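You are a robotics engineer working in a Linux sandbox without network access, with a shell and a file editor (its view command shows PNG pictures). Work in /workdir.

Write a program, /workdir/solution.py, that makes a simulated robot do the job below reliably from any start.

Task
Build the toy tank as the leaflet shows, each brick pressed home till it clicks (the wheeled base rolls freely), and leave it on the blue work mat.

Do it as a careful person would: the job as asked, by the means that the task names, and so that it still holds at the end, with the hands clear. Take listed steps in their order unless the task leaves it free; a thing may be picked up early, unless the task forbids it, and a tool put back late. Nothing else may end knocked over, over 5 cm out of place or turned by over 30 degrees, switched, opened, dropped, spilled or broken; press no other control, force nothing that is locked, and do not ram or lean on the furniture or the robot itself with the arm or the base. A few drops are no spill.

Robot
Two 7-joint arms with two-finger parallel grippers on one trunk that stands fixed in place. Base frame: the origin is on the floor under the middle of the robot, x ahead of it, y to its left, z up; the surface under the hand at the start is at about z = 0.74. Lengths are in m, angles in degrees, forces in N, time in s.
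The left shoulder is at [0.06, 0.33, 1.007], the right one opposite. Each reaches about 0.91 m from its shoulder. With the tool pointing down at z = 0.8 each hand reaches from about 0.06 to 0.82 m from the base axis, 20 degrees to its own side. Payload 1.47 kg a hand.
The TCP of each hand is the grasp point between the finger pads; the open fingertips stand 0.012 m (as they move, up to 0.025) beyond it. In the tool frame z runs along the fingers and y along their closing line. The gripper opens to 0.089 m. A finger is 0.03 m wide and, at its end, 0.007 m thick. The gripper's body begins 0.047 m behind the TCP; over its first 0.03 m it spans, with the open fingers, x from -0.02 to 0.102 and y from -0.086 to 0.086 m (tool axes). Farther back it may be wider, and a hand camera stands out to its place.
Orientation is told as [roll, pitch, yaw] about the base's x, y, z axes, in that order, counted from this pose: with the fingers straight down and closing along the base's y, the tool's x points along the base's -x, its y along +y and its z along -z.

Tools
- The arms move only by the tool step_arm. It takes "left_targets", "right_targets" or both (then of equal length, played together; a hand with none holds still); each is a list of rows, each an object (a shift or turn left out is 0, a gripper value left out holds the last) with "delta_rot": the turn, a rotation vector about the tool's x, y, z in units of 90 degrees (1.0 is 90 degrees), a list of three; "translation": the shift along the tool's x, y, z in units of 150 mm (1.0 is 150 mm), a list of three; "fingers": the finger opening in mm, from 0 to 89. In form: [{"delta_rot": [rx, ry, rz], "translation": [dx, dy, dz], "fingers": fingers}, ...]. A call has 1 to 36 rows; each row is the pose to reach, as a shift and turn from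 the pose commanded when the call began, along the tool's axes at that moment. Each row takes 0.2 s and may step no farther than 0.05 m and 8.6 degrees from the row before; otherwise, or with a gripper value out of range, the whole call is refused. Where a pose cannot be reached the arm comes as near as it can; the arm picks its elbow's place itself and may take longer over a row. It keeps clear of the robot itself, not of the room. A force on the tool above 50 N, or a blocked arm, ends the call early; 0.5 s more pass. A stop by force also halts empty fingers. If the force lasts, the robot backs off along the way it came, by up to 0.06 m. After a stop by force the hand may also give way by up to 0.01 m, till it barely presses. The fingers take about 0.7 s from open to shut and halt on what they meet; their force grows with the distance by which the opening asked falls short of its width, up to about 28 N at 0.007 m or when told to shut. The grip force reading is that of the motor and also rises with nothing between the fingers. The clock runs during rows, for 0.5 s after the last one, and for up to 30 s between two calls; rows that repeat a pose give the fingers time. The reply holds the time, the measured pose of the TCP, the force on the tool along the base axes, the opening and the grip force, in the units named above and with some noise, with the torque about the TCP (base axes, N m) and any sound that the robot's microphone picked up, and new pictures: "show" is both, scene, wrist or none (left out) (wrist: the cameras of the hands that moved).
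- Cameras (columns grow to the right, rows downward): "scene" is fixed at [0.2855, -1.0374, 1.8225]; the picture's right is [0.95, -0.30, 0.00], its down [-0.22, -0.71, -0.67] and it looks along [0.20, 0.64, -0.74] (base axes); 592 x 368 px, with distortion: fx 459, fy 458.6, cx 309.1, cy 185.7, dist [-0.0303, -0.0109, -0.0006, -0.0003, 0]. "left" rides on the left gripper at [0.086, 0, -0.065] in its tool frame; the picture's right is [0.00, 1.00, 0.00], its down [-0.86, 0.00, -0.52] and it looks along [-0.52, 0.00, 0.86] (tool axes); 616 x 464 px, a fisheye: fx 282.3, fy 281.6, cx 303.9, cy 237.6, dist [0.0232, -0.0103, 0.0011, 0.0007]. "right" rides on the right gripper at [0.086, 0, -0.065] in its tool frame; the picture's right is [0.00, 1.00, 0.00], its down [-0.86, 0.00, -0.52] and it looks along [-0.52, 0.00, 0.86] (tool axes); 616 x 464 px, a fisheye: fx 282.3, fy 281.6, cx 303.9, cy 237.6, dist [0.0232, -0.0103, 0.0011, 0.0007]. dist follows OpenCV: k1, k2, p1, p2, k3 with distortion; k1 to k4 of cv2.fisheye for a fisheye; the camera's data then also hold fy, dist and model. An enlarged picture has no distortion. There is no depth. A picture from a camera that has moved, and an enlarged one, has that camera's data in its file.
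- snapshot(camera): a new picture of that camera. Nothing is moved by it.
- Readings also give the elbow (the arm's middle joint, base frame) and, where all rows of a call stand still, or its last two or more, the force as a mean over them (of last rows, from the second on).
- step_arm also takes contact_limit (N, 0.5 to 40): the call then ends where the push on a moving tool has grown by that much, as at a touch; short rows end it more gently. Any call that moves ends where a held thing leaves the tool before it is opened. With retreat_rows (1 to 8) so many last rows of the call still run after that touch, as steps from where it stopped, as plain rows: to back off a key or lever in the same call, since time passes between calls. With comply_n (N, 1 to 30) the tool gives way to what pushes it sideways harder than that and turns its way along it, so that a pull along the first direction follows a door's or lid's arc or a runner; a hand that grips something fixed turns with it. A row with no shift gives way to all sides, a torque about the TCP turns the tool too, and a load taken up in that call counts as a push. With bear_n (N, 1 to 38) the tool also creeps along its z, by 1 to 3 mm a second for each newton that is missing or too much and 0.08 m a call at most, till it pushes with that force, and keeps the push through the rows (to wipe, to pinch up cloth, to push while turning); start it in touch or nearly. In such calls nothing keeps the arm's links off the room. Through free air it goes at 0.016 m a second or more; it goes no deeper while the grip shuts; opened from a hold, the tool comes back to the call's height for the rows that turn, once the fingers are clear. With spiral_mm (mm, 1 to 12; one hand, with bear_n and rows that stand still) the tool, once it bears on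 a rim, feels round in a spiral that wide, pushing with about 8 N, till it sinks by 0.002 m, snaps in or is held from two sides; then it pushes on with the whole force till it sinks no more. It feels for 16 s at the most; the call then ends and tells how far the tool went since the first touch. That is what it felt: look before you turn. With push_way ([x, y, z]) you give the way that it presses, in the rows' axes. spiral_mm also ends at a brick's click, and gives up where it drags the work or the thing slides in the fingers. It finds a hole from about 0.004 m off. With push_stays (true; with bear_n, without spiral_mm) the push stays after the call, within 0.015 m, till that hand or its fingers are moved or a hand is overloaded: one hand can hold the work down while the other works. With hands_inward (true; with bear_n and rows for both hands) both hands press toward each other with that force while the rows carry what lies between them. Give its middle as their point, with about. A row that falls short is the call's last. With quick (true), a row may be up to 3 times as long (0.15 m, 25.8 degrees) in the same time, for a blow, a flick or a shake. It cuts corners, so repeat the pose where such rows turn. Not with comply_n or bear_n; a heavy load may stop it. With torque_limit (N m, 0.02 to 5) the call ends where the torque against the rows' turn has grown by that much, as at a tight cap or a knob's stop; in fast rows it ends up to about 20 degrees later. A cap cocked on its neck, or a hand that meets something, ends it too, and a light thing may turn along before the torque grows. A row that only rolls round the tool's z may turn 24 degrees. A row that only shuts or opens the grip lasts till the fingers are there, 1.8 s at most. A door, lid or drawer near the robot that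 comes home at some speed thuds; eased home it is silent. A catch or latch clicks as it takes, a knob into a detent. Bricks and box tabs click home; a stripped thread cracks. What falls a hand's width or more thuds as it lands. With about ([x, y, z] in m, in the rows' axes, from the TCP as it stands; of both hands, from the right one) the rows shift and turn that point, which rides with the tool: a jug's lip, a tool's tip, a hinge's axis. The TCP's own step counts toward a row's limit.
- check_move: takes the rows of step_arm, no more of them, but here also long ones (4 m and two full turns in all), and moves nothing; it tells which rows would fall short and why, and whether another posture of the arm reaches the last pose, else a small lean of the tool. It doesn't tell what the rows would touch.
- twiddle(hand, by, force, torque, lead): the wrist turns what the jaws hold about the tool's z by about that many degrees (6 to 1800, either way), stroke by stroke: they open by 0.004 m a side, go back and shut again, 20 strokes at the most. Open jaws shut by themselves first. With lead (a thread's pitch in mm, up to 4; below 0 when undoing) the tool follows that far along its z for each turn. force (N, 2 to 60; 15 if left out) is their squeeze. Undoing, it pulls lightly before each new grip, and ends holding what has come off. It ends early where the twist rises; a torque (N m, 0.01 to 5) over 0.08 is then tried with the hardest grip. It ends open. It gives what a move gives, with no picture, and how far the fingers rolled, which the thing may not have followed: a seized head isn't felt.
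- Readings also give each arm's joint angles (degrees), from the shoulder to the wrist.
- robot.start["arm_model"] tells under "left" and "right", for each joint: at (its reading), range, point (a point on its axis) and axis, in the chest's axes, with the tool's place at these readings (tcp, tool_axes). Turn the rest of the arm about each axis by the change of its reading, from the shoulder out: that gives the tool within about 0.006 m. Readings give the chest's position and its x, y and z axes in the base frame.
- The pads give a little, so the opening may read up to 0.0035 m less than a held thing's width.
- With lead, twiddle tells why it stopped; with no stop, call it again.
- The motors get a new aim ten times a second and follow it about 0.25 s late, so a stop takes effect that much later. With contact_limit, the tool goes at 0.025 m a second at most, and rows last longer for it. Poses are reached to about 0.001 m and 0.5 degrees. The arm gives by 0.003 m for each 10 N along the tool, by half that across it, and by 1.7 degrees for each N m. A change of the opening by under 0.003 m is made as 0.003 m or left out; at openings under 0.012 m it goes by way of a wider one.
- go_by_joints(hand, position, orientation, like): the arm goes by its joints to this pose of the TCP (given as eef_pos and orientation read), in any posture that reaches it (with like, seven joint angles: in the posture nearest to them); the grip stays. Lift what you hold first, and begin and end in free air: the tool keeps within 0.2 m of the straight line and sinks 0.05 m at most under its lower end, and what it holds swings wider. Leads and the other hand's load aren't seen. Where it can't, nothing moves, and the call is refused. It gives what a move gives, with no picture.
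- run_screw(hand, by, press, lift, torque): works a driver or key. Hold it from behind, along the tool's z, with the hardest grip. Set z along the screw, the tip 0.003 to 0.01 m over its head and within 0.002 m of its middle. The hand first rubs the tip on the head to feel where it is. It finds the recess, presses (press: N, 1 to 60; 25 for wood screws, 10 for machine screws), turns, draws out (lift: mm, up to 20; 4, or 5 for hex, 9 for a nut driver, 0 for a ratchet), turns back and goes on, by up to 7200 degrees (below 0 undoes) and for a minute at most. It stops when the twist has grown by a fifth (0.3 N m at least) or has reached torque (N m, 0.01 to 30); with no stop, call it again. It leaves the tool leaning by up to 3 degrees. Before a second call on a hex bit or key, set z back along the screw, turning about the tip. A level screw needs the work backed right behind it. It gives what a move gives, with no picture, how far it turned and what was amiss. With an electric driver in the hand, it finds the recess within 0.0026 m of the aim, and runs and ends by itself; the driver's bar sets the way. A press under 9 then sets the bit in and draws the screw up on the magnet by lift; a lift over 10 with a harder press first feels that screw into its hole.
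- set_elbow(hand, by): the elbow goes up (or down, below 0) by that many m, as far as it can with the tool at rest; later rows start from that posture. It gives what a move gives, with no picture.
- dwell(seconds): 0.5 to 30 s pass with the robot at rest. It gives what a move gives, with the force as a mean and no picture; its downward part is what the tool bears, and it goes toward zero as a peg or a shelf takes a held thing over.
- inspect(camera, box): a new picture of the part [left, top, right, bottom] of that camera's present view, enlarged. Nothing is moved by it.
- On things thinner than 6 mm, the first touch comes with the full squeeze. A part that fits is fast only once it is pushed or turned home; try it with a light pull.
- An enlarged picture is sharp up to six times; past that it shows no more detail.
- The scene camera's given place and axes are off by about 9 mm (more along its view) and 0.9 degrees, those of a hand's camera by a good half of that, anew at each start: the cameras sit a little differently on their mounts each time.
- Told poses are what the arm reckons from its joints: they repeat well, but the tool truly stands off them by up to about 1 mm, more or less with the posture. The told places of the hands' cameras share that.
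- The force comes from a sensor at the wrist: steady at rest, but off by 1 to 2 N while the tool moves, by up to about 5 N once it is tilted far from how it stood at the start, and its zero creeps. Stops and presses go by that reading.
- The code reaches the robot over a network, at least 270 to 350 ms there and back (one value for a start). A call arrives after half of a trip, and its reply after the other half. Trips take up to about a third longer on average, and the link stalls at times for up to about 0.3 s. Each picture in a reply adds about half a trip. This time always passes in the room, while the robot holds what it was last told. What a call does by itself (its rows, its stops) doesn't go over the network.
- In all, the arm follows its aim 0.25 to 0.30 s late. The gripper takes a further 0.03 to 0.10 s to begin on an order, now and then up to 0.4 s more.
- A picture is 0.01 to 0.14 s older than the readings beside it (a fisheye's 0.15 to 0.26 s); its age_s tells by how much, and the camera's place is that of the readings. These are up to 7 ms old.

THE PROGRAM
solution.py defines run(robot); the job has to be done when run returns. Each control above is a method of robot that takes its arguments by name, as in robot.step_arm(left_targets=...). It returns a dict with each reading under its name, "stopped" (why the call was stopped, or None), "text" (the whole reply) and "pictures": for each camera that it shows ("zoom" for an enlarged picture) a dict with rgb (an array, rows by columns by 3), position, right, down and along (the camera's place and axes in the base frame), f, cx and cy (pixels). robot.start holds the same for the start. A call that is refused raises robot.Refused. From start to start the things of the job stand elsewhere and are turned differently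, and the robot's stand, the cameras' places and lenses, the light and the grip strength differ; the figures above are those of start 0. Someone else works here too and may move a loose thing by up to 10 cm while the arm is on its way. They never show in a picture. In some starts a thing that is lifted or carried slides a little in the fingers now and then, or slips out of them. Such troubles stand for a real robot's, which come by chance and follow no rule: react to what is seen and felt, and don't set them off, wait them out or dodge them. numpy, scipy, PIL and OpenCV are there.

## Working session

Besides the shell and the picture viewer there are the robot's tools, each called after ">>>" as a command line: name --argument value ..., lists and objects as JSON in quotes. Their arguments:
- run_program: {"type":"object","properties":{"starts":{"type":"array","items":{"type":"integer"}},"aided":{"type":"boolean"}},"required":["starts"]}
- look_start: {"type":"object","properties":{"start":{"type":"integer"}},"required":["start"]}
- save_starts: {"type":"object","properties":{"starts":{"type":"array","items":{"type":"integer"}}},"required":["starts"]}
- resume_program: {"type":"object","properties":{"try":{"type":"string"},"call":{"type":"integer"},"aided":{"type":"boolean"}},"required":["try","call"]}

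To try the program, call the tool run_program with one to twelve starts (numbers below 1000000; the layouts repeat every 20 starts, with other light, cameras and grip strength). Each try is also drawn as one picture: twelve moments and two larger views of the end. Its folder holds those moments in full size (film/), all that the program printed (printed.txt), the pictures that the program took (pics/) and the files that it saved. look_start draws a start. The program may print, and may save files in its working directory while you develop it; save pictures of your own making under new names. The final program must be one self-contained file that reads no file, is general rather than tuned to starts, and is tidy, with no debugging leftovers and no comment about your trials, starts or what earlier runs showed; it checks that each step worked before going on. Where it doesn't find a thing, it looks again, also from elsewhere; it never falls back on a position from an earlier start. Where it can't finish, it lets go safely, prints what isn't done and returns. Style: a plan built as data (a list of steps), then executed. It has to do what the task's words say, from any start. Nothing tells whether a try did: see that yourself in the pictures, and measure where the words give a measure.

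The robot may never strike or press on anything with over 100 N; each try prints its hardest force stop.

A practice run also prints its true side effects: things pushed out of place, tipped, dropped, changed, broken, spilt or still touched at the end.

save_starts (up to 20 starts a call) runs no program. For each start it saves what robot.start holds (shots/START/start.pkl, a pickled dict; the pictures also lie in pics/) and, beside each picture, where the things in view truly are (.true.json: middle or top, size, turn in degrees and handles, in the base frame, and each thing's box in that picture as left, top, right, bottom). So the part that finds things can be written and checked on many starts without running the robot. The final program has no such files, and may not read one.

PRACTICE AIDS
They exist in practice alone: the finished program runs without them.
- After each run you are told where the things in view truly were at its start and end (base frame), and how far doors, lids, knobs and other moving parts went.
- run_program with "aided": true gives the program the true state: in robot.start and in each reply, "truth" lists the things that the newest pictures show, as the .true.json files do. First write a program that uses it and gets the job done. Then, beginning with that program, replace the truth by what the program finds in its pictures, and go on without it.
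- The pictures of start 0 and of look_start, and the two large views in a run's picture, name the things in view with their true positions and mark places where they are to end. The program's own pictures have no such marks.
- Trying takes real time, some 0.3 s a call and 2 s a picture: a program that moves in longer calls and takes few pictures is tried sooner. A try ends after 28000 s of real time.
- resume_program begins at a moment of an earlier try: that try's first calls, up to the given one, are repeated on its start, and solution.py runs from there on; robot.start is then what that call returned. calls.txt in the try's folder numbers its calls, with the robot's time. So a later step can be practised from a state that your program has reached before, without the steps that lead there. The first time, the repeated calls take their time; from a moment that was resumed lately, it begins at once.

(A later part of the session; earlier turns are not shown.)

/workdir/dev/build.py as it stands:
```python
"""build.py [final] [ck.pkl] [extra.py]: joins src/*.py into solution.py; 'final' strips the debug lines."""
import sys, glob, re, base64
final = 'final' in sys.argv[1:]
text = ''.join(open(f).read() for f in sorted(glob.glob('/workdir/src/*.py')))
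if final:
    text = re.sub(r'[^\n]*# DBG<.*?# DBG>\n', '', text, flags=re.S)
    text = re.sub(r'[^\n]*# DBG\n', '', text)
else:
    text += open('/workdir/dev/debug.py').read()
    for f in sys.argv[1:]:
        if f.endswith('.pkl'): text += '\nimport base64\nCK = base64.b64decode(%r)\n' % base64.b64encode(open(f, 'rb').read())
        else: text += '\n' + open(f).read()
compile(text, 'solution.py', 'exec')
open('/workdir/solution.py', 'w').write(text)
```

```bash
cd /workdir && python dev/build.py final && python dev/names.py | tail -3 && grep -n -i "dbg\|pickle\|open(\|truth\|start [0-9]\|trial" solution.py; python -m py_compile solution.py && wc -l solution.py && sed -n 1,275p solution.py
```

```text
unused ['run']
unknown attrs ['CELL']
longest line 119 over 120: 0
2381 solution.py
"""Build the toy tank of the leaflet on the blue mat.

The hand cameras find the parts by fitting brick models to enlarged pictures. The left arm brings
far parts to the right arm, which works through PLAN: it lines each part up by sight, feels it onto
its studs and presses until it clicks. Lengths are in mm, angles in degrees, forces in N.
"""
from contextlib import suppress
from copy import copy
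from dataclasses import dataclass
from functools import partial
from itertools import islice, product

import cv2
import numpy as np
from numpy.linalg import inv, norm
from scipy.spatial import ConvexHull, cKDTree
from scipy.spatial.transform import Rotation

# ------------------------------------------------------------------------------------------ poses


def frame(xyz=(0, 0, 0), yaw=0.0, pitch=0.0, roll=0.0):
    """A pose, as a 4 x 4 matrix."""
    pose = np.eye(4)
    pose[:3, :3] = Rotation.from_euler('xyz', [roll, pitch, yaw], degrees=True).as_matrix()
    pose[:3, 3] = xyz
    return pose


def nudge(six):
    """The pose given by a shift and a rotation vector."""
    pose = np.eye(4)
    pose[:3, :3] = Rotation.from_rotvec(np.array(six[3:], float), degrees=True).as_matrix()
    pose[:3, 3] = six[:3]
    return pose


def about(pose, six):
    """The pose shifted along, and turned round its own origin about, the outer frame's axes."""
    pivot = frame(pose[:3, 3])
    return pivot @ nudge(six) @ inv(pivot) @ pose


def params(pose):
    """The shift and the rotation vector of a pose."""
    return np.r_[pose[:3, 3], Rotation.from_matrix(pose[:3, :3]).as_rotvec(degrees=True)]


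def apply(pose, points):
    return np.asarray(points, float) @ pose[:3, :3].T + pose[:3, 3]


def shifted(pose, shift):
    pose = pose.copy()
    pose[:len(shift), 3] += shift
    return pose


def raised(pose, height):
    return shifted(pose, (0, 0, height))


def yaw_of(pose):
    return np.degrees(np.arctan2(pose[1, 0] - pose[0, 1], pose[0, 0] + pose[1, 1]))


def tilt_of(pose):
    return np.degrees(np.arccos(np.clip(pose[2, 2], -1, 1)))


def levelled(pose):
    return frame(pose[:3, 3], yaw_of(pose))


def wrap(angle, period=360):
    return (angle + period / 2) % period - period / 2


def grid(xs, ys):
    """All points (x, y, 0), by rows of equal x."""
    return np.stack(np.meshgrid(xs, ys, [0.0], indexing='ij'), -1)[:, :, 0]


# ----------------------------------------------------------------------------------------- shapes

PITCH, LEVEL, PLAY, WALL = 16.0, 6.4, 0.2, 3.0
STUD_HEIGHT, STUD_RADIUS, STUD_BORE = 4.25, 4.7, 2.9
DECK_HEIGHT, MAT_THICKNESS = 32.0, 2.0
CLEAR_EDGE, SHADED_EDGE = 1.0, 0.3


class Shape:
    """A solid made of prisms and cylinders, with points along its edges for fitting to pictures."""

    def __init__(self):
        self.hulls = []
        self.pieces = []
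        self.corners = np.zeros((0, 3))
        self.cylinders = np.zeros((0, 5))
        self.points = np.zeros((0, 3))
        self.tangents = np.zeros((0, 3))
        self.weights = np.zeros(0)

    def _edge(self, points, tangents, weight):
        self.points = np.vstack([self.points, points])
        self.tangents = np.vstack([self.tangents, tangents])
        self.weights = np.r_[self.weights, np.broadcast_to(weight, len(points))]

    def _line(self, a, b):
        a, b = np.array(a, float), np.array(b, float)
        length = norm(b - a)
        count = max(1, int(length / 1.5))
        along = (1 + (np.arange(count) + 0.5) / count * (length - 2)) / length
        self._edge(a + along[:, None] * (b - a), np.tile((b - a) / length, (count, 1)),
                   SHADED_EDGE if a[2] == b[2] == 0 else CLEAR_EDGE)

    def _circle(self, x, y, z, radius, weight):
        turn = np.linspace(0, 2 * np.pi, int(radius * 2.1) * 2, endpoint=False)
        cos, sin = np.cos(turn), np.sin(turn)
        points = np.c_[x + radius * cos, y + radius * sin, z + 0 * turn]
        self._edge(points, np.c_[-sin, cos, 0 * turn], weight)
        return points

    def prism(self, outline, y0, y1, edges=True):
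        corners = np.array([(x, y, z) for x, z in outline for y in (y0, y1)], float)
        self.pieces.append(corners)
        self.corners = np.vstack([self.corners, corners])
        self.hulls.append(np.unique(ConvexHull(corners).equations.round(6), axis=0))
        if edges:
            for (x, z), (x_next, z_next) in zip(outline, outline[1:] + outline[:1]):
                self._line((x, y0, z), (x, y1, z))
                self._line((x, y0, z), (x_next, y0, z_next))
                self._line((x, y1, z), (x_next, y1, z_next))
        return self

    def box(self, x0, x1, y0, y1, z0, z1, edges=True):
        return self.prism([(x0, z0), (x1, z0), (x1, z1), (x0, z1)], y0, y1, edges)

    def cylinder(self, x, y, z, radius, height):
        self.cylinders = np.vstack([self.cylinders, [x, y, z, radius, height]])
        self.pieces.append(np.vstack([self._circle(x, y, z, radius, SHADED_EDGE),
                                      self._circle(x, y, z + height, radius, CLEAR_EDGE)]))
        return self

    def studs(self, columns, rows, z, x0=0.0):
        for x, y, _ in grid(range(columns), range(rows)).reshape(-1, 3):
            x, y = x0 + (x - (columns - 1) / 2) * PITCH, (y - (rows - 1) / 2) * PITCH
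            self.cylinder(x, y, z, STUD_RADIUS, STUD_HEIGHT)
            self._circle(x, y, z + STUD_HEIGHT, STUD_BORE, CLEAR_EDGE)
        return self

    def hollow(self, a, b, circular=False):
        """Adds the inner rim of the walls to the underside, whose half sizes are given."""
        a, b = a - WALL, b - WALL
        if circular:
            self._circle(0, 0, 0, a, CLEAR_EDGE)
        else:
            for side in (-1, 1):
                self._line((-a, side * b, 0), (a, side * b, 0))
                self._line((side * a, -b, 0), (side * a, b, 0))
        return self

    def joined(self, other, pose):
        """This solid together with another, which stands upright at the given pose."""
        both = Shape()
        both.hulls = self.hulls + [hull @ inv(pose) for hull in other.hulls]
        both.pieces = self.pieces + [apply(pose, piece) for piece in other.pieces]
        both.corners = np.vstack([self.corners, apply(pose, other.corners)])
        both.cylinders = np.vstack([self.cylinders, np.c_[apply(pose, other.cylinders[:, :3]),
                                                          other.cylinders[:, 3:]]])
        both._edge(self.points, self.tangents, self.weights)
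        both._edge(apply(pose, other.points), other.tangents @ pose[:3, :3].T, other.weights)
        return both

    def outline(self):
        """Points that stand for the solid when clearances are worked out."""
        return np.vstack([self.points[::2], self.corners])

    def hides(self, points, eye):
        """Which of the points this solid hides from the eye."""
        rays = eye - points
        reach = norm(rays, axis=1)
        rays /= reach[:, None]
        hidden = np.zeros(len(points), bool)
        with np.errstate(all='ignore'):
            for hull in self.hulls:
                rate = rays @ hull[:, :3].T + 1e-9
                cross = -(points @ hull[:, :3].T + hull[:, 3] + 0.02) / rate
                enter = np.where(rate < 0, cross, 0).max(1, initial=0)
                leave = np.minimum(np.where(rate > 0, cross, np.inf).min(1), reach)
                hidden |= leave - enter > 0.25
            left = np.flatnonzero(~hidden)
            if len(self.cylinders):
                x, y, z, radius, height = self.cylinders.T.astype(np.float32)
                (px, py, pz), (rx, ry, rz) = (v[left].T[..., None].astype(np.float32) for v in (points, rays))
                a = rx ** 2 + ry ** 2 + 1e-9
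                b = (px - x) * rx + (py - y) * ry
                root = np.sqrt(b * b - a * ((px - x) ** 2 + (py - y) ** 2 - (radius - 0.02) ** 2))
                foot, top = (z + 0.02 - pz) / rz, (z + height - 0.02 - pz) / rz
                enter = np.maximum(np.maximum((-b - root) / a, np.minimum(foot, top)), 0)
                leave = np.minimum((root - b) / a, np.maximum(foot, top))
                hidden[left] = (leave - enter > 0.25).any(1)
        return hidden

    def seen_from(self, eye):
        """The edge points in sight, the cylinders' flanks among them, with tangents and weights."""
        points = [self.points]
        for x, y, z, radius, height in self.cylinders:
            away = np.hypot(eye[0] - x, eye[1] - y)
            if away > 2 * radius:
                turns = np.arctan2(eye[1] - y, eye[0] - x) + np.array([-1, 1]) * np.arccos(radius / away)
                points.append([(x + radius * np.cos(turn), y + radius * np.sin(turn), z + up)
                               for turn in turns for up in np.arange(1.3, height - 1, 1.5)])
        points = np.vstack(points)
        flanks = len(points) - len(self.points)
        tangents = np.vstack([self.tangents, np.tile((0, 0, 1.0), (flanks, 1))])
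        weights = np.r_[self.weights, np.full(flanks, CLEAR_EDGE)]
        seen = ~self.hides(points, eye)
        return points[seen], tangents[seen], weights[seen]


class MatCorner(Shape):
    """Two sides of the mat. Their upper edge shows from within, and their lower edge from without."""

    def seen_from(self, eye):
        tangents = np.repeat(np.eye(3)[:2], 100, axis=0)
        points = tangents * np.tile(np.linspace(8, 200, 100), 2)[:, None]
        points[:, 2] = MAT_THICKNESS * (tangents[:, 1::-1] @ eye[:2] > 0)
        return points, tangents, np.full(len(points), CLEAR_EDGE)


def half(studs):
    """Half the length of a part with so many studs in a row."""
    return studs * PITCH / 2 - PLAY


def brick(columns, rows, levels):
    a, b, top = half(columns), half(rows), levels * LEVEL
    return Shape().box(-a, a, -b, b, 0, top).studs(columns, rows, top).hollow(a, b)


def round_brick(columns, rows, levels):
    radius, top = half(columns), levels * LEVEL
    return Shape().cylinder(0, 0, 0, radius, top).studs(columns, rows, top).hollow(radius, radius, circular=True)


def sloped_brick(columns, rows, levels):
    a, b, top = half(columns), half(rows), levels * LEVEL
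    outline = [(-a, 0), (a, 0), (a, 7.5), (0, top), (-a, top)]
    return Shape().prism(outline, -b, b).studs(1, rows, top, -PITCH / 2).hollow(a, b)


def wheeled_base(columns, rows, levels):
    a, b, top = half(columns), half(rows), levels * LEVEL
    shape = Shape().box(-a, a, -b, b, top - 9.6, top).studs(columns, rows, top)
    for x in (-48, 0, 48):
        tyre = [(x + 14 * np.cos(turn), 14 + 14 * np.sin(turn)) for turn in np.arange(16) * np.pi / 8]
        shape.prism(tyre, -45, -33, edges=False).prism(tyre, 33, 45, edges=False)
    return shape


class Kind:
    """A kind of part. Its x runs along the tank, and its origin is the middle of its underside."""

    def __init__(self, name, colour, form, columns, rows, levels):
        self.name, self.colour, self.model = name, colour, (form, columns, rows, levels)
        self.shape = form(columns, rows, levels)
        self.is_tank = False
        self.half = np.array([half(columns), half(rows)])
        self.height = levels * LEVEL
        self.middle = np.array([0, 0, self.height / 2])
        self.round = form is round_brick
        self.peg = columns == rows == 1
        self.sloped = form is sloped_brick
        self.period = 360 if self.sloped else 15 if self.peg else 90 if self.round else 180     # its symmetry
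```

```bash
cd /workdir && grep -v "# DBG" src/40_arm.py
```

```text
# ------------------------------------------------------------------------------------------- arms

# Hand frame: at the TCP, z from the fingertips to the wrist, y along the closing line, x away from the camera.
HAND_TO_TOOL = np.diag([-1.0, 1, -1, 1])
CAMERA = frame((-86, 0, 65), yaw=90, roll=148.96)
WIDEST, FINGER_HALF_WIDTH, EASY_REACH = 89.0, 15.5, 440.0
TWIST_MARGIN, FOREARM_CRANK, STEEP = 12.0, 12.7, 42.0
TOUCH_FORCE = 4.0
GIVE_ALONG, GIVE_ACROSS = 0.42, 0.17     # mm for each N that the hand presses down with


def finger_depth(opening):
    """How far the fingertips stand beyond the TCP."""
    return float(np.interp(opening, [0, 16, 32, 48, 64, 70, 89], [24.1, 25, 24.7, 23, 20, 18.4, 12.2]))


def hand_boxes(opening):
    """The hand as columns (x0, x1, y0, y1, foot) that reach upward: six for the fingers, then the body."""
    tip, inner, span = -finger_depth(opening), opening / 2, max(opening / 2 + 42, 62)
    boxes = []
    for wide, y0, y1, foot in ((FINGER_HALF_WIDTH, 0, 7, 0), (9.5, 0, 13.5, 11), (17, -2, 22, 38)):
        boxes += [(-wide, wide, inner + y0, inner + y1, tip + foot),
                  (-wide, wide, -inner - y1, -inner - y0, tip + foot)]
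    return np.array(boxes + [(-20, 20, -span, span, 32), (-104, 0, -30, 30, 45),
                             (-45, 45, -span, span, 70), (-75, 75, -75, 75, 130)])


def hand_solids(opening):
    """The corners of the lower ends of the hand's columns."""
    return [np.stack(np.meshgrid((x0, x1), (y0, y1), (foot, foot + max(foot, 40))), -1).reshape(-1, 3)
            for x0, x1, y0, y1, foot in hand_boxes(opening)]


def lowest(hand, opening):
    """How low the fingertips reach, or the hand's body with some room round it."""
    corners = np.vstack(hand_solids(opening))
    return (apply(hand, corners)[:, 2] - 5 * (corners[:, 2] > 30)).min()


def finger_shape(opening):
    fingers = Shape()
    for x0, x1, y0, y1, foot in hand_boxes(opening)[:6]:
        fingers.box(x0 - 0.7, x1 + 0.7, y0 - 0.5, y1 + 0.7, foot - 0.7, 60, edges=False)
    return fingers


def clearance(hand, opening, points):
    """The least gap between the hand and the points; the body is given more room than the fingers."""
    points = points[norm(points[:, :2] - hand[:2, 3] - 120 * hand[:2, 2], axis=1) < 260]
    x, y, z = apply(inv(hand), points).T[..., None]
    x0, x1, y0, y1, foot = hand_boxes(opening).T
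    gaps = np.max([x0 - x, x - x1, y0 - y, y - y1, foot - z], 0) - np.where(foot > 30, 6, 0)
    return gaps.min(initial=50.0)


def line(start, goal, step):
    """Poses that lead straight to the goal in steps of at most this length."""
    change = params(inv(start) @ goal)
    count = int(max(1, np.ceil(norm(change[:3]) / step), np.ceil(norm(change[3:]) / 8)))
    return [start @ nudge(change * (i + 1) / count) for i in range(count)]


def upright(hand):
    """The pose from which a hand leans steeply, and to which it returns."""
    return raised(levelled(hand), 30)


class Link:
    """The robot, with its newest readings and a count of the bricks that have clicked home and not popped loose."""

    def __init__(self, robot):
        self.robot, self.reply, self.home = robot, robot.start, 0

    def call(self, control, **arguments):
        try:
            reply = getattr(self.robot, control)(**arguments)
        except self.robot.Refused as refusal:
            raise Trouble(f'{control} was refused: {refusal}') from refusal
        heard = ''.join(row for row in reply['text'].splitlines() if row.startswith('heard'))
        self.home += heard.count('click') - heard.count('pop')
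        if 'left_eef_pos' in reply:
            self.reply = reply
        return reply


class Arm:
    """One arm with its camera. Its aim is the pose it was last sent to; its load is given in the hand's frame."""

    def __init__(self, link, side):
        self.link, self.side = link, side
        start = link.robot.start
        model = start['arm_model'][side]
        joints = np.array(model['point']) * 1000
        self.shoulder = np.array(start['chest position']) * 1000 + joints[1] @ np.array(start['chest axes'])
        self.upper, self.fore = norm(joints[3] - joints[1]), norm(joints[5] - joints[3])
        to_wrist = joints[5] - np.array(model['tcp']) * 1000
        self.wrist_up = abs(to_wrist @ model['axis'][6])
        self.wrist_back = np.sqrt(to_wrist @ to_wrist - self.wrist_up ** 2)
        self.roll_sign = np.sign(model['axis'][6][2])
        self.lens = link.call('snapshot', camera=side)['pictures'][side]
        self.mount = CAMERA
        self.aim = self.pose
        self.load = None
        self.failed_trips = 0
        self.parked = start                     # the readings from when it last stood parked
        self.neighbour = np.full(2, np.inf)     # where the other hand parks
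        self.shunned = []                       # the poses that it has fallen short of

    @property
    def pose(self):
        roll, pitch, yaw = self.link.reply[self.side + '_orientation']
        return frame(np.array(self.link.reply[self.side + '_eef_pos']) * 1000, yaw, pitch, roll)

    @property
    def opening(self):
        return self.link.reply[self.side + '_width'] * 1000

    @property
    def force(self):
        return np.array(self.link.reply[self.side + '_contact_force'])

    def azimuth(self, xy):
        return np.degrees(np.arctan2(xy[1] - self.shoulder[1], xy[0] - self.shoulder[0]))

    def distance(self, xy):
        return norm(np.asarray(xy)[..., :2] - self.shoulder[:2], axis=-1)

    def posture(self, hand):
        """With the elbow up: the wrist's centre, the hand's twist on the forearm (0 to 360), and how far
        the wrist is from being straight (0 to 1), which is where it may turn over."""
        axis = hand[:3, 2]
        forearm = hand[:3, 3] - self.shoulder
        for _ in range(3):
            outward = forearm - (forearm @ axis) * axis
            outward /= norm(outward)
            wrist = hand[:3, 3] + self.wrist_up * axis - self.wrist_back * outward
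            span = wrist - self.shoulder
            stretch = norm(span)
            cosine = (self.fore ** 2 + stretch ** 2 - self.upper ** 2) / (2 * self.fore * stretch)
            slope = np.arcsin(span[2] / stretch) - np.arccos(np.clip(cosine, -1, 1))
            forearm = np.r_[np.cos(slope) * span[:2] / norm(span[:2]), np.sin(slope)]
        _, aside, upward = axis @ frame(yaw=self.azimuth(wrist), pitch=FOREARM_CRANK - np.degrees(slope))[:3, :3]
        twist = np.degrees(np.arctan2(-outward @ hand[:3, 1], outward @ hand[:3, 0])) % 360
        return wrist, twist, upward + 0.3 * abs(aside)

    def stretch(self, hand):
        return norm(self.posture(hand)[0] - self.shoulder)

    def reaches(self, hand):
        """Whether the hand can work at this pose."""
        if norm(hand[:2, 3] - self.neighbour) < 200 or any(
                norm(hand[:2, 3] - pose[:2, 3]) < 25 and abs(wrap(yaw_of(hand) - yaw_of(pose))) < 25
                for pose in self.shunned):
            return False
        wrist, twist, bent = self.posture(hand)
        if tilt_of(hand) > STEEP:
            own_side = wrist[1] / self.shoulder[1] > 0.15 and wrist[0] > self.shoulder[0] + 280
            if not (own_side and bent > 0.6 and abs(twist - 180) < 150 and self.reaches(upright(hand))):
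                return False
        return (115 < norm(wrist - self.shoulder) < self.upper + self.fore - 12
                and abs(twist - 180) < 180 - TWIST_MARGIN and bent > 0.3)

    def passes(self, hand):
        """Whether the hand can go through this pose on its way."""
        wrist, _, bent = self.posture(hand)
        return norm(wrist - self.shoulder) < self.upper + self.fore - 4 and bent > 0.2

    def play(self, poses, fingers=None, **options):
        """Runs through the poses, a row each. Returns why it was stopped, or None."""
        while poses:
            turns = [norm(params(inv(self.aim) @ pose)[3:]) for pose in poses[:36]]
            count = next((i for i, turn in enumerate(turns) if turn > 165), len(turns))
            rows = []
            for pose in poses[:count]:
                change = params(HAND_TO_TOOL @ inv(self.aim) @ pose @ HAND_TO_TOOL)
                rows.append({'translation': (change[:3] / 150).tolist(), 'delta_rot': (change[3:] / 90).tolist()})
                if fingers is not None:
                    rows[-1]['fingers'] = float(np.clip(fingers, 0, WIDEST))
            reply = self.link.call('step_arm', **{self.side + '_targets': rows}, **options)
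            if reply['stopped']:
                self.aim = self.pose
                return reply['stopped']
            self.aim, poses = poses[count - 1], poses[count:]
        return None

    def glide(self, poses, fingers=None, **options):
        """Runs through poses at which nothing should stop the hand."""
        stopped = self.play(poses, fingers, **options)
        if stopped:
            raise Trouble(f'the {self.side} hand was stopped: {stopped}')

    def feel(self, poses):
        """Runs through poses until the hand touches something. Tells whether it did."""
        stopped = self.play(poses, contact_limit=TOUCH_FORCE)
        if stopped and 'force on the tool changed' not in stopped:
            raise Trouble(f'the {self.side} hand was stopped: {stopped}')
        return bool(stopped)

    def follow(self, poses, fingers=None):
        """Goes through free air, and makes sure of arriving."""
        goal = poses[-1]
        for _ in range(2):
            self.glide(poses + [goal] * 2, fingers)
            miss = params(inv(goal) @ self.pose)
            if norm(miss[:3]) < 2.5 and norm(miss[3:]) < 1.5:
                self.aim = goal @ nudge(miss / 2)
                return
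            self.aim = self.pose
            if norm(miss[:3]) > 25:
                break
            poses = line(self.aim, goal, 10)
        self.shunned.append(goal)
        raise Trouble(f'the {self.side} hand fell short')

    def lift_elbow(self):
        """Brings the elbow back up if it has swung aside, toward a wall or the other arm."""
        elbow = np.array(self.link.reply[self.side + '_elbow']) * 1000
        aside = self.distance(elbow) * np.sin(np.radians(self.azimuth(elbow) - self.azimuth(self.pose[:2, 3])))
        if abs(aside) > 55:
            self.link.call('set_elbow', hand=self.side, by=0.3)

    def move(self, *goals, step=20, fingers=None):
        poses = [self.aim]
        for goal in goals:
            poses += line(poses[-1], goal, step)
        self.follow(poses[1:], fingers)

    def grip(self, opening):
        self.play([self.aim] * 3, opening)

    def routes(self, goal):
        """Ways to the goal that never wind the wrist past its ends, as poses at height 0, two to a row."""
        start, end = self.aim[:2, 3], goal[:2, 3]
        joint = 180 + self.roll_sign * self.link.reply[self.side + '_joint angles'][6]
        twists = [near + wrap(yaw_of(pose) - self.azimuth(pose[:2, 3]) - near)
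                  for pose, near in ((self.aim, joint), (goal, self.posture(goal)[1]))]
        leans = [params(inv(levelled(pose)) @ pose)[3:5] for pose in (self.aim, goal)]
        middle = (start + end) / 2
        inward = np.array([max(middle[0] - 110, self.shoulder[0] + 270), middle[1]])
        inside = np.array([min(middle[0], self.shoulder[0] + 360), 0.45 * middle[1]])
        share, pace = np.linspace(0, 1, 401), 22 if self.load else 40
        for via, turning in ((middle, (0, 1)), (middle, (0, 0.1)), (middle, (0.9, 1)), (middle, (0.45, 0.55)),
                             (inward, (0.45, 0.55)), (inside, (0.45, 0.55))):
            x, y = (np.interp(share, (0, 0.5, 1), (start[i], via[i], end[i])) for i in (0, 1))
            path = np.c_[x, y, self.azimuth((x, y)) + np.interp(share, turning, twists),
                         leans[0] + np.outer(np.interp(share, turning, (0, 1)), leans[1] - leans[0])]
            steps = np.diff(path, axis=0)
            durations = np.maximum(norm(steps[:, :2], axis=1) / pace, norm(steps[:, 2:], axis=1) / 8)
            rows = np.r_[0, np.cumsum(durations)] + share / 100
            stations = np.linspace(0, rows[-1], 2 * int(rows[-1]) + 3)
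            path = np.transpose([np.interp(stations, rows, column) for column in path.T])
            yield [frame((x, y, 0), yaw) @ nudge((0, 0, 0, roll, pitch, 0)) for x, y, yaw, roll, pitch in path]

    def height_over(self, hand, points, floor, solids):
        """The lowest height of the TCP at which these solids of the hand pass well over the floor and the points."""
        level = levelled(hand)
        near = apply(inv(level), points[norm(points[:, :2] - hand[:2, 3] - 100 * hand[:2, 2], axis=1) < 230])
        height = 0.0
        for solid in solids:
            solid = apply(inv(level) @ hand, solid)
            low, high = solid.min(0), solid.max(0)
            under = ((near[:, :2] > low[:2] - 12) & (near[:, :2] < high[:2] + 12)).all(1)
            height = max(height, near[under, 2].max(initial=floor) + 14 - low[2])
        return height

    def travel(self, goal, points, floor, fingers=None):
        """Goes to the goal, no higher on the way than the points make it."""
        if tilt_of(goal) > STEEP:
            self.travel(upright(goal), points, floor, fingers)
            return self.move(goal)
        if tilt_of(self.aim) > STEEP:
            self.move(upright(self.aim))
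        self.failed_trips += 1
        solids = hand_solids(max(self.opening, fingers or 0)) + ([self.load.outline()] if self.load else [])
        start, ends = self.aim, (self.aim[2, 3], goal[2, 3])
        best = None
        for route in self.routes(goal):
            needed = np.r_[ends[0], [self.height_over(hand, points, floor, solids) for hand in route[1:-1]], ends[1]]
            apart = np.abs(np.subtract.outer(range(len(route)), range(len(route))))
            heights = np.maximum((needed - 13 * np.maximum(apart - 2, 0)).max(1), min(ends))
            route = [raised(hand, height) for hand, height in zip(route, heights)]
            if heights.max() < min(ends) + 400 and all(map(self.passes, route[1:])):
                cost = heights.max() + 0.3 * len(route)
                if best is None or cost < best[0]:
                    best = cost, route
                if heights.max() < max(ends) + 15:
                    break
        if best is None:
            raise Trouble(f'no free way for the {self.side} hand')
        route = best[1]
        rise = line(start, route[0], 25) + route[:1] if route[0][2, 3] > ends[0] + 1 else []
        fall = route[-1:] + line(route[-1], goal, 25) if route[-1][2, 3] > ends[1] + 1 else []
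        rows = rise + route[2::2] + fall
        stride = 6 if self.distance(points[points[:, 2] > self.shoulder[2] + 200]).min(initial=1000) < 400 else 16
        while len(rows) > stride + 2:
            self.glide(rows[:stride], fingers)
            self.lift_elbow()
            rows = rows[stride:]
        self.follow(rows, fingers)
        self.lift_elbow()
        self.failed_trips = 0

    def unwind(self):
        """Takes an arm that has got stuck back, by its joints, to where it last stood parked."""
        self.link.call('go_by_joints', hand=self.side, position=list(self.parked[self.side + '_eef_pos']),
                       orientation=list(self.parked[self.side + '_orientation']),
                       like=list(self.parked[self.side + '_joint angles']))
        self.aim, self.failed_trips = self.pose, 0

    def grope(self, goal):
        """Goes to the goal unless something is in the way. Tells whether it got there."""
        met = self.feel(line(self.aim, goal, 3) + [goal] * 2)
        if not met:
            self.aim = goal @ nudge(params(inv(goal) @ self.pose) / 2)
        return not met

    def bear(self, force, sway=None):
        """Presses straight down, and either gives way to the sides or sways: far that way, less far back."""
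        press = {'bear_n': force, 'push_way': (-(self.aim @ HAND_TO_TOOL)[2, :3]).tolist()}
        if sway is None:
            self.glide([self.aim] * 5, comply_n=3, **press)
        else:
            shares = np.interp(range(1, 21), (0, 7, 17, 20), (0, 1, -0.45, 0))
            self.glide([shifted(self.aim, share * sway) for share in shares], **press)

    def inward(self):
        """The level direction from the hand to the shoulder. A hand that presses down creeps the other way."""
        xy = self.pose[:2, 3]
        return np.r_[(self.shoulder[:2] - xy) / self.distance(xy), 0]

    def ease(self):
        """Ends a press, in which the hand was sent some way past where it stands."""
        for _ in range(3):
            pose = self.pose
            self.aim = shifted(pose, self.force[2] * (GIVE_ACROSS * self.inward() - (0, 0, GIVE_ALONG)))
            self.play(line(self.aim, pose, 4) + [pose] * 2)
            if self.force[2] < 3:
                break
        self.aim = self.pose

    def touch(self, *stages):
        """Goes down by (depth, mm a row) stages until the hand meets something. Tells whether it did."""
        start, poses = self.aim, [self.aim]
        for depth, step in stages:
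            poses += line(poses[-1], raised(start, -depth), step)
        met = self.feel(poses[1:] + poses[-1:])
        self.aim = raised(start, self.aim[2, 3] - start[2, 3])
        return met

    def closeup(self, point, radius):
        """An enlarged picture of what lies within this radius of the point."""
        hand = self.pose
        seen = apply(inv(hand @ self.mount), point)
        middle, extent = fisheye(self.lens, seen), np.array(self.lens['rgb'].shape[1::-1])
        size = max(self.lens['f'] * np.arctan(radius / norm(seen)), 30)
        box = np.r_[np.clip(middle - size, 0, extent - 40), np.clip(middle + size, 40, extent)].astype(int).tolist()
        picture = self.link.call('inspect', camera=self.side, box=box)['pictures']['zoom']
        return Closeup(picture, hand, hand @ self.mount, finger_shape(self.opening))

    def wide_view(self):
        picture = self.link.call('snapshot', camera=self.side)['pictures'][self.side]
        return WideView(picture, self.pose, self.pose @ self.mount, finger_shape(self.opening))

    def overview(self, table_height):
        picture = self.link.call('snapshot', camera=self.side)['pictures'][self.side]
        return Overview(picture, self.pose @ self.mount, table_height)
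```

```bash
cd /workdir && cp solution.py /tmp/final_062.py
```

```text
(no output)
```

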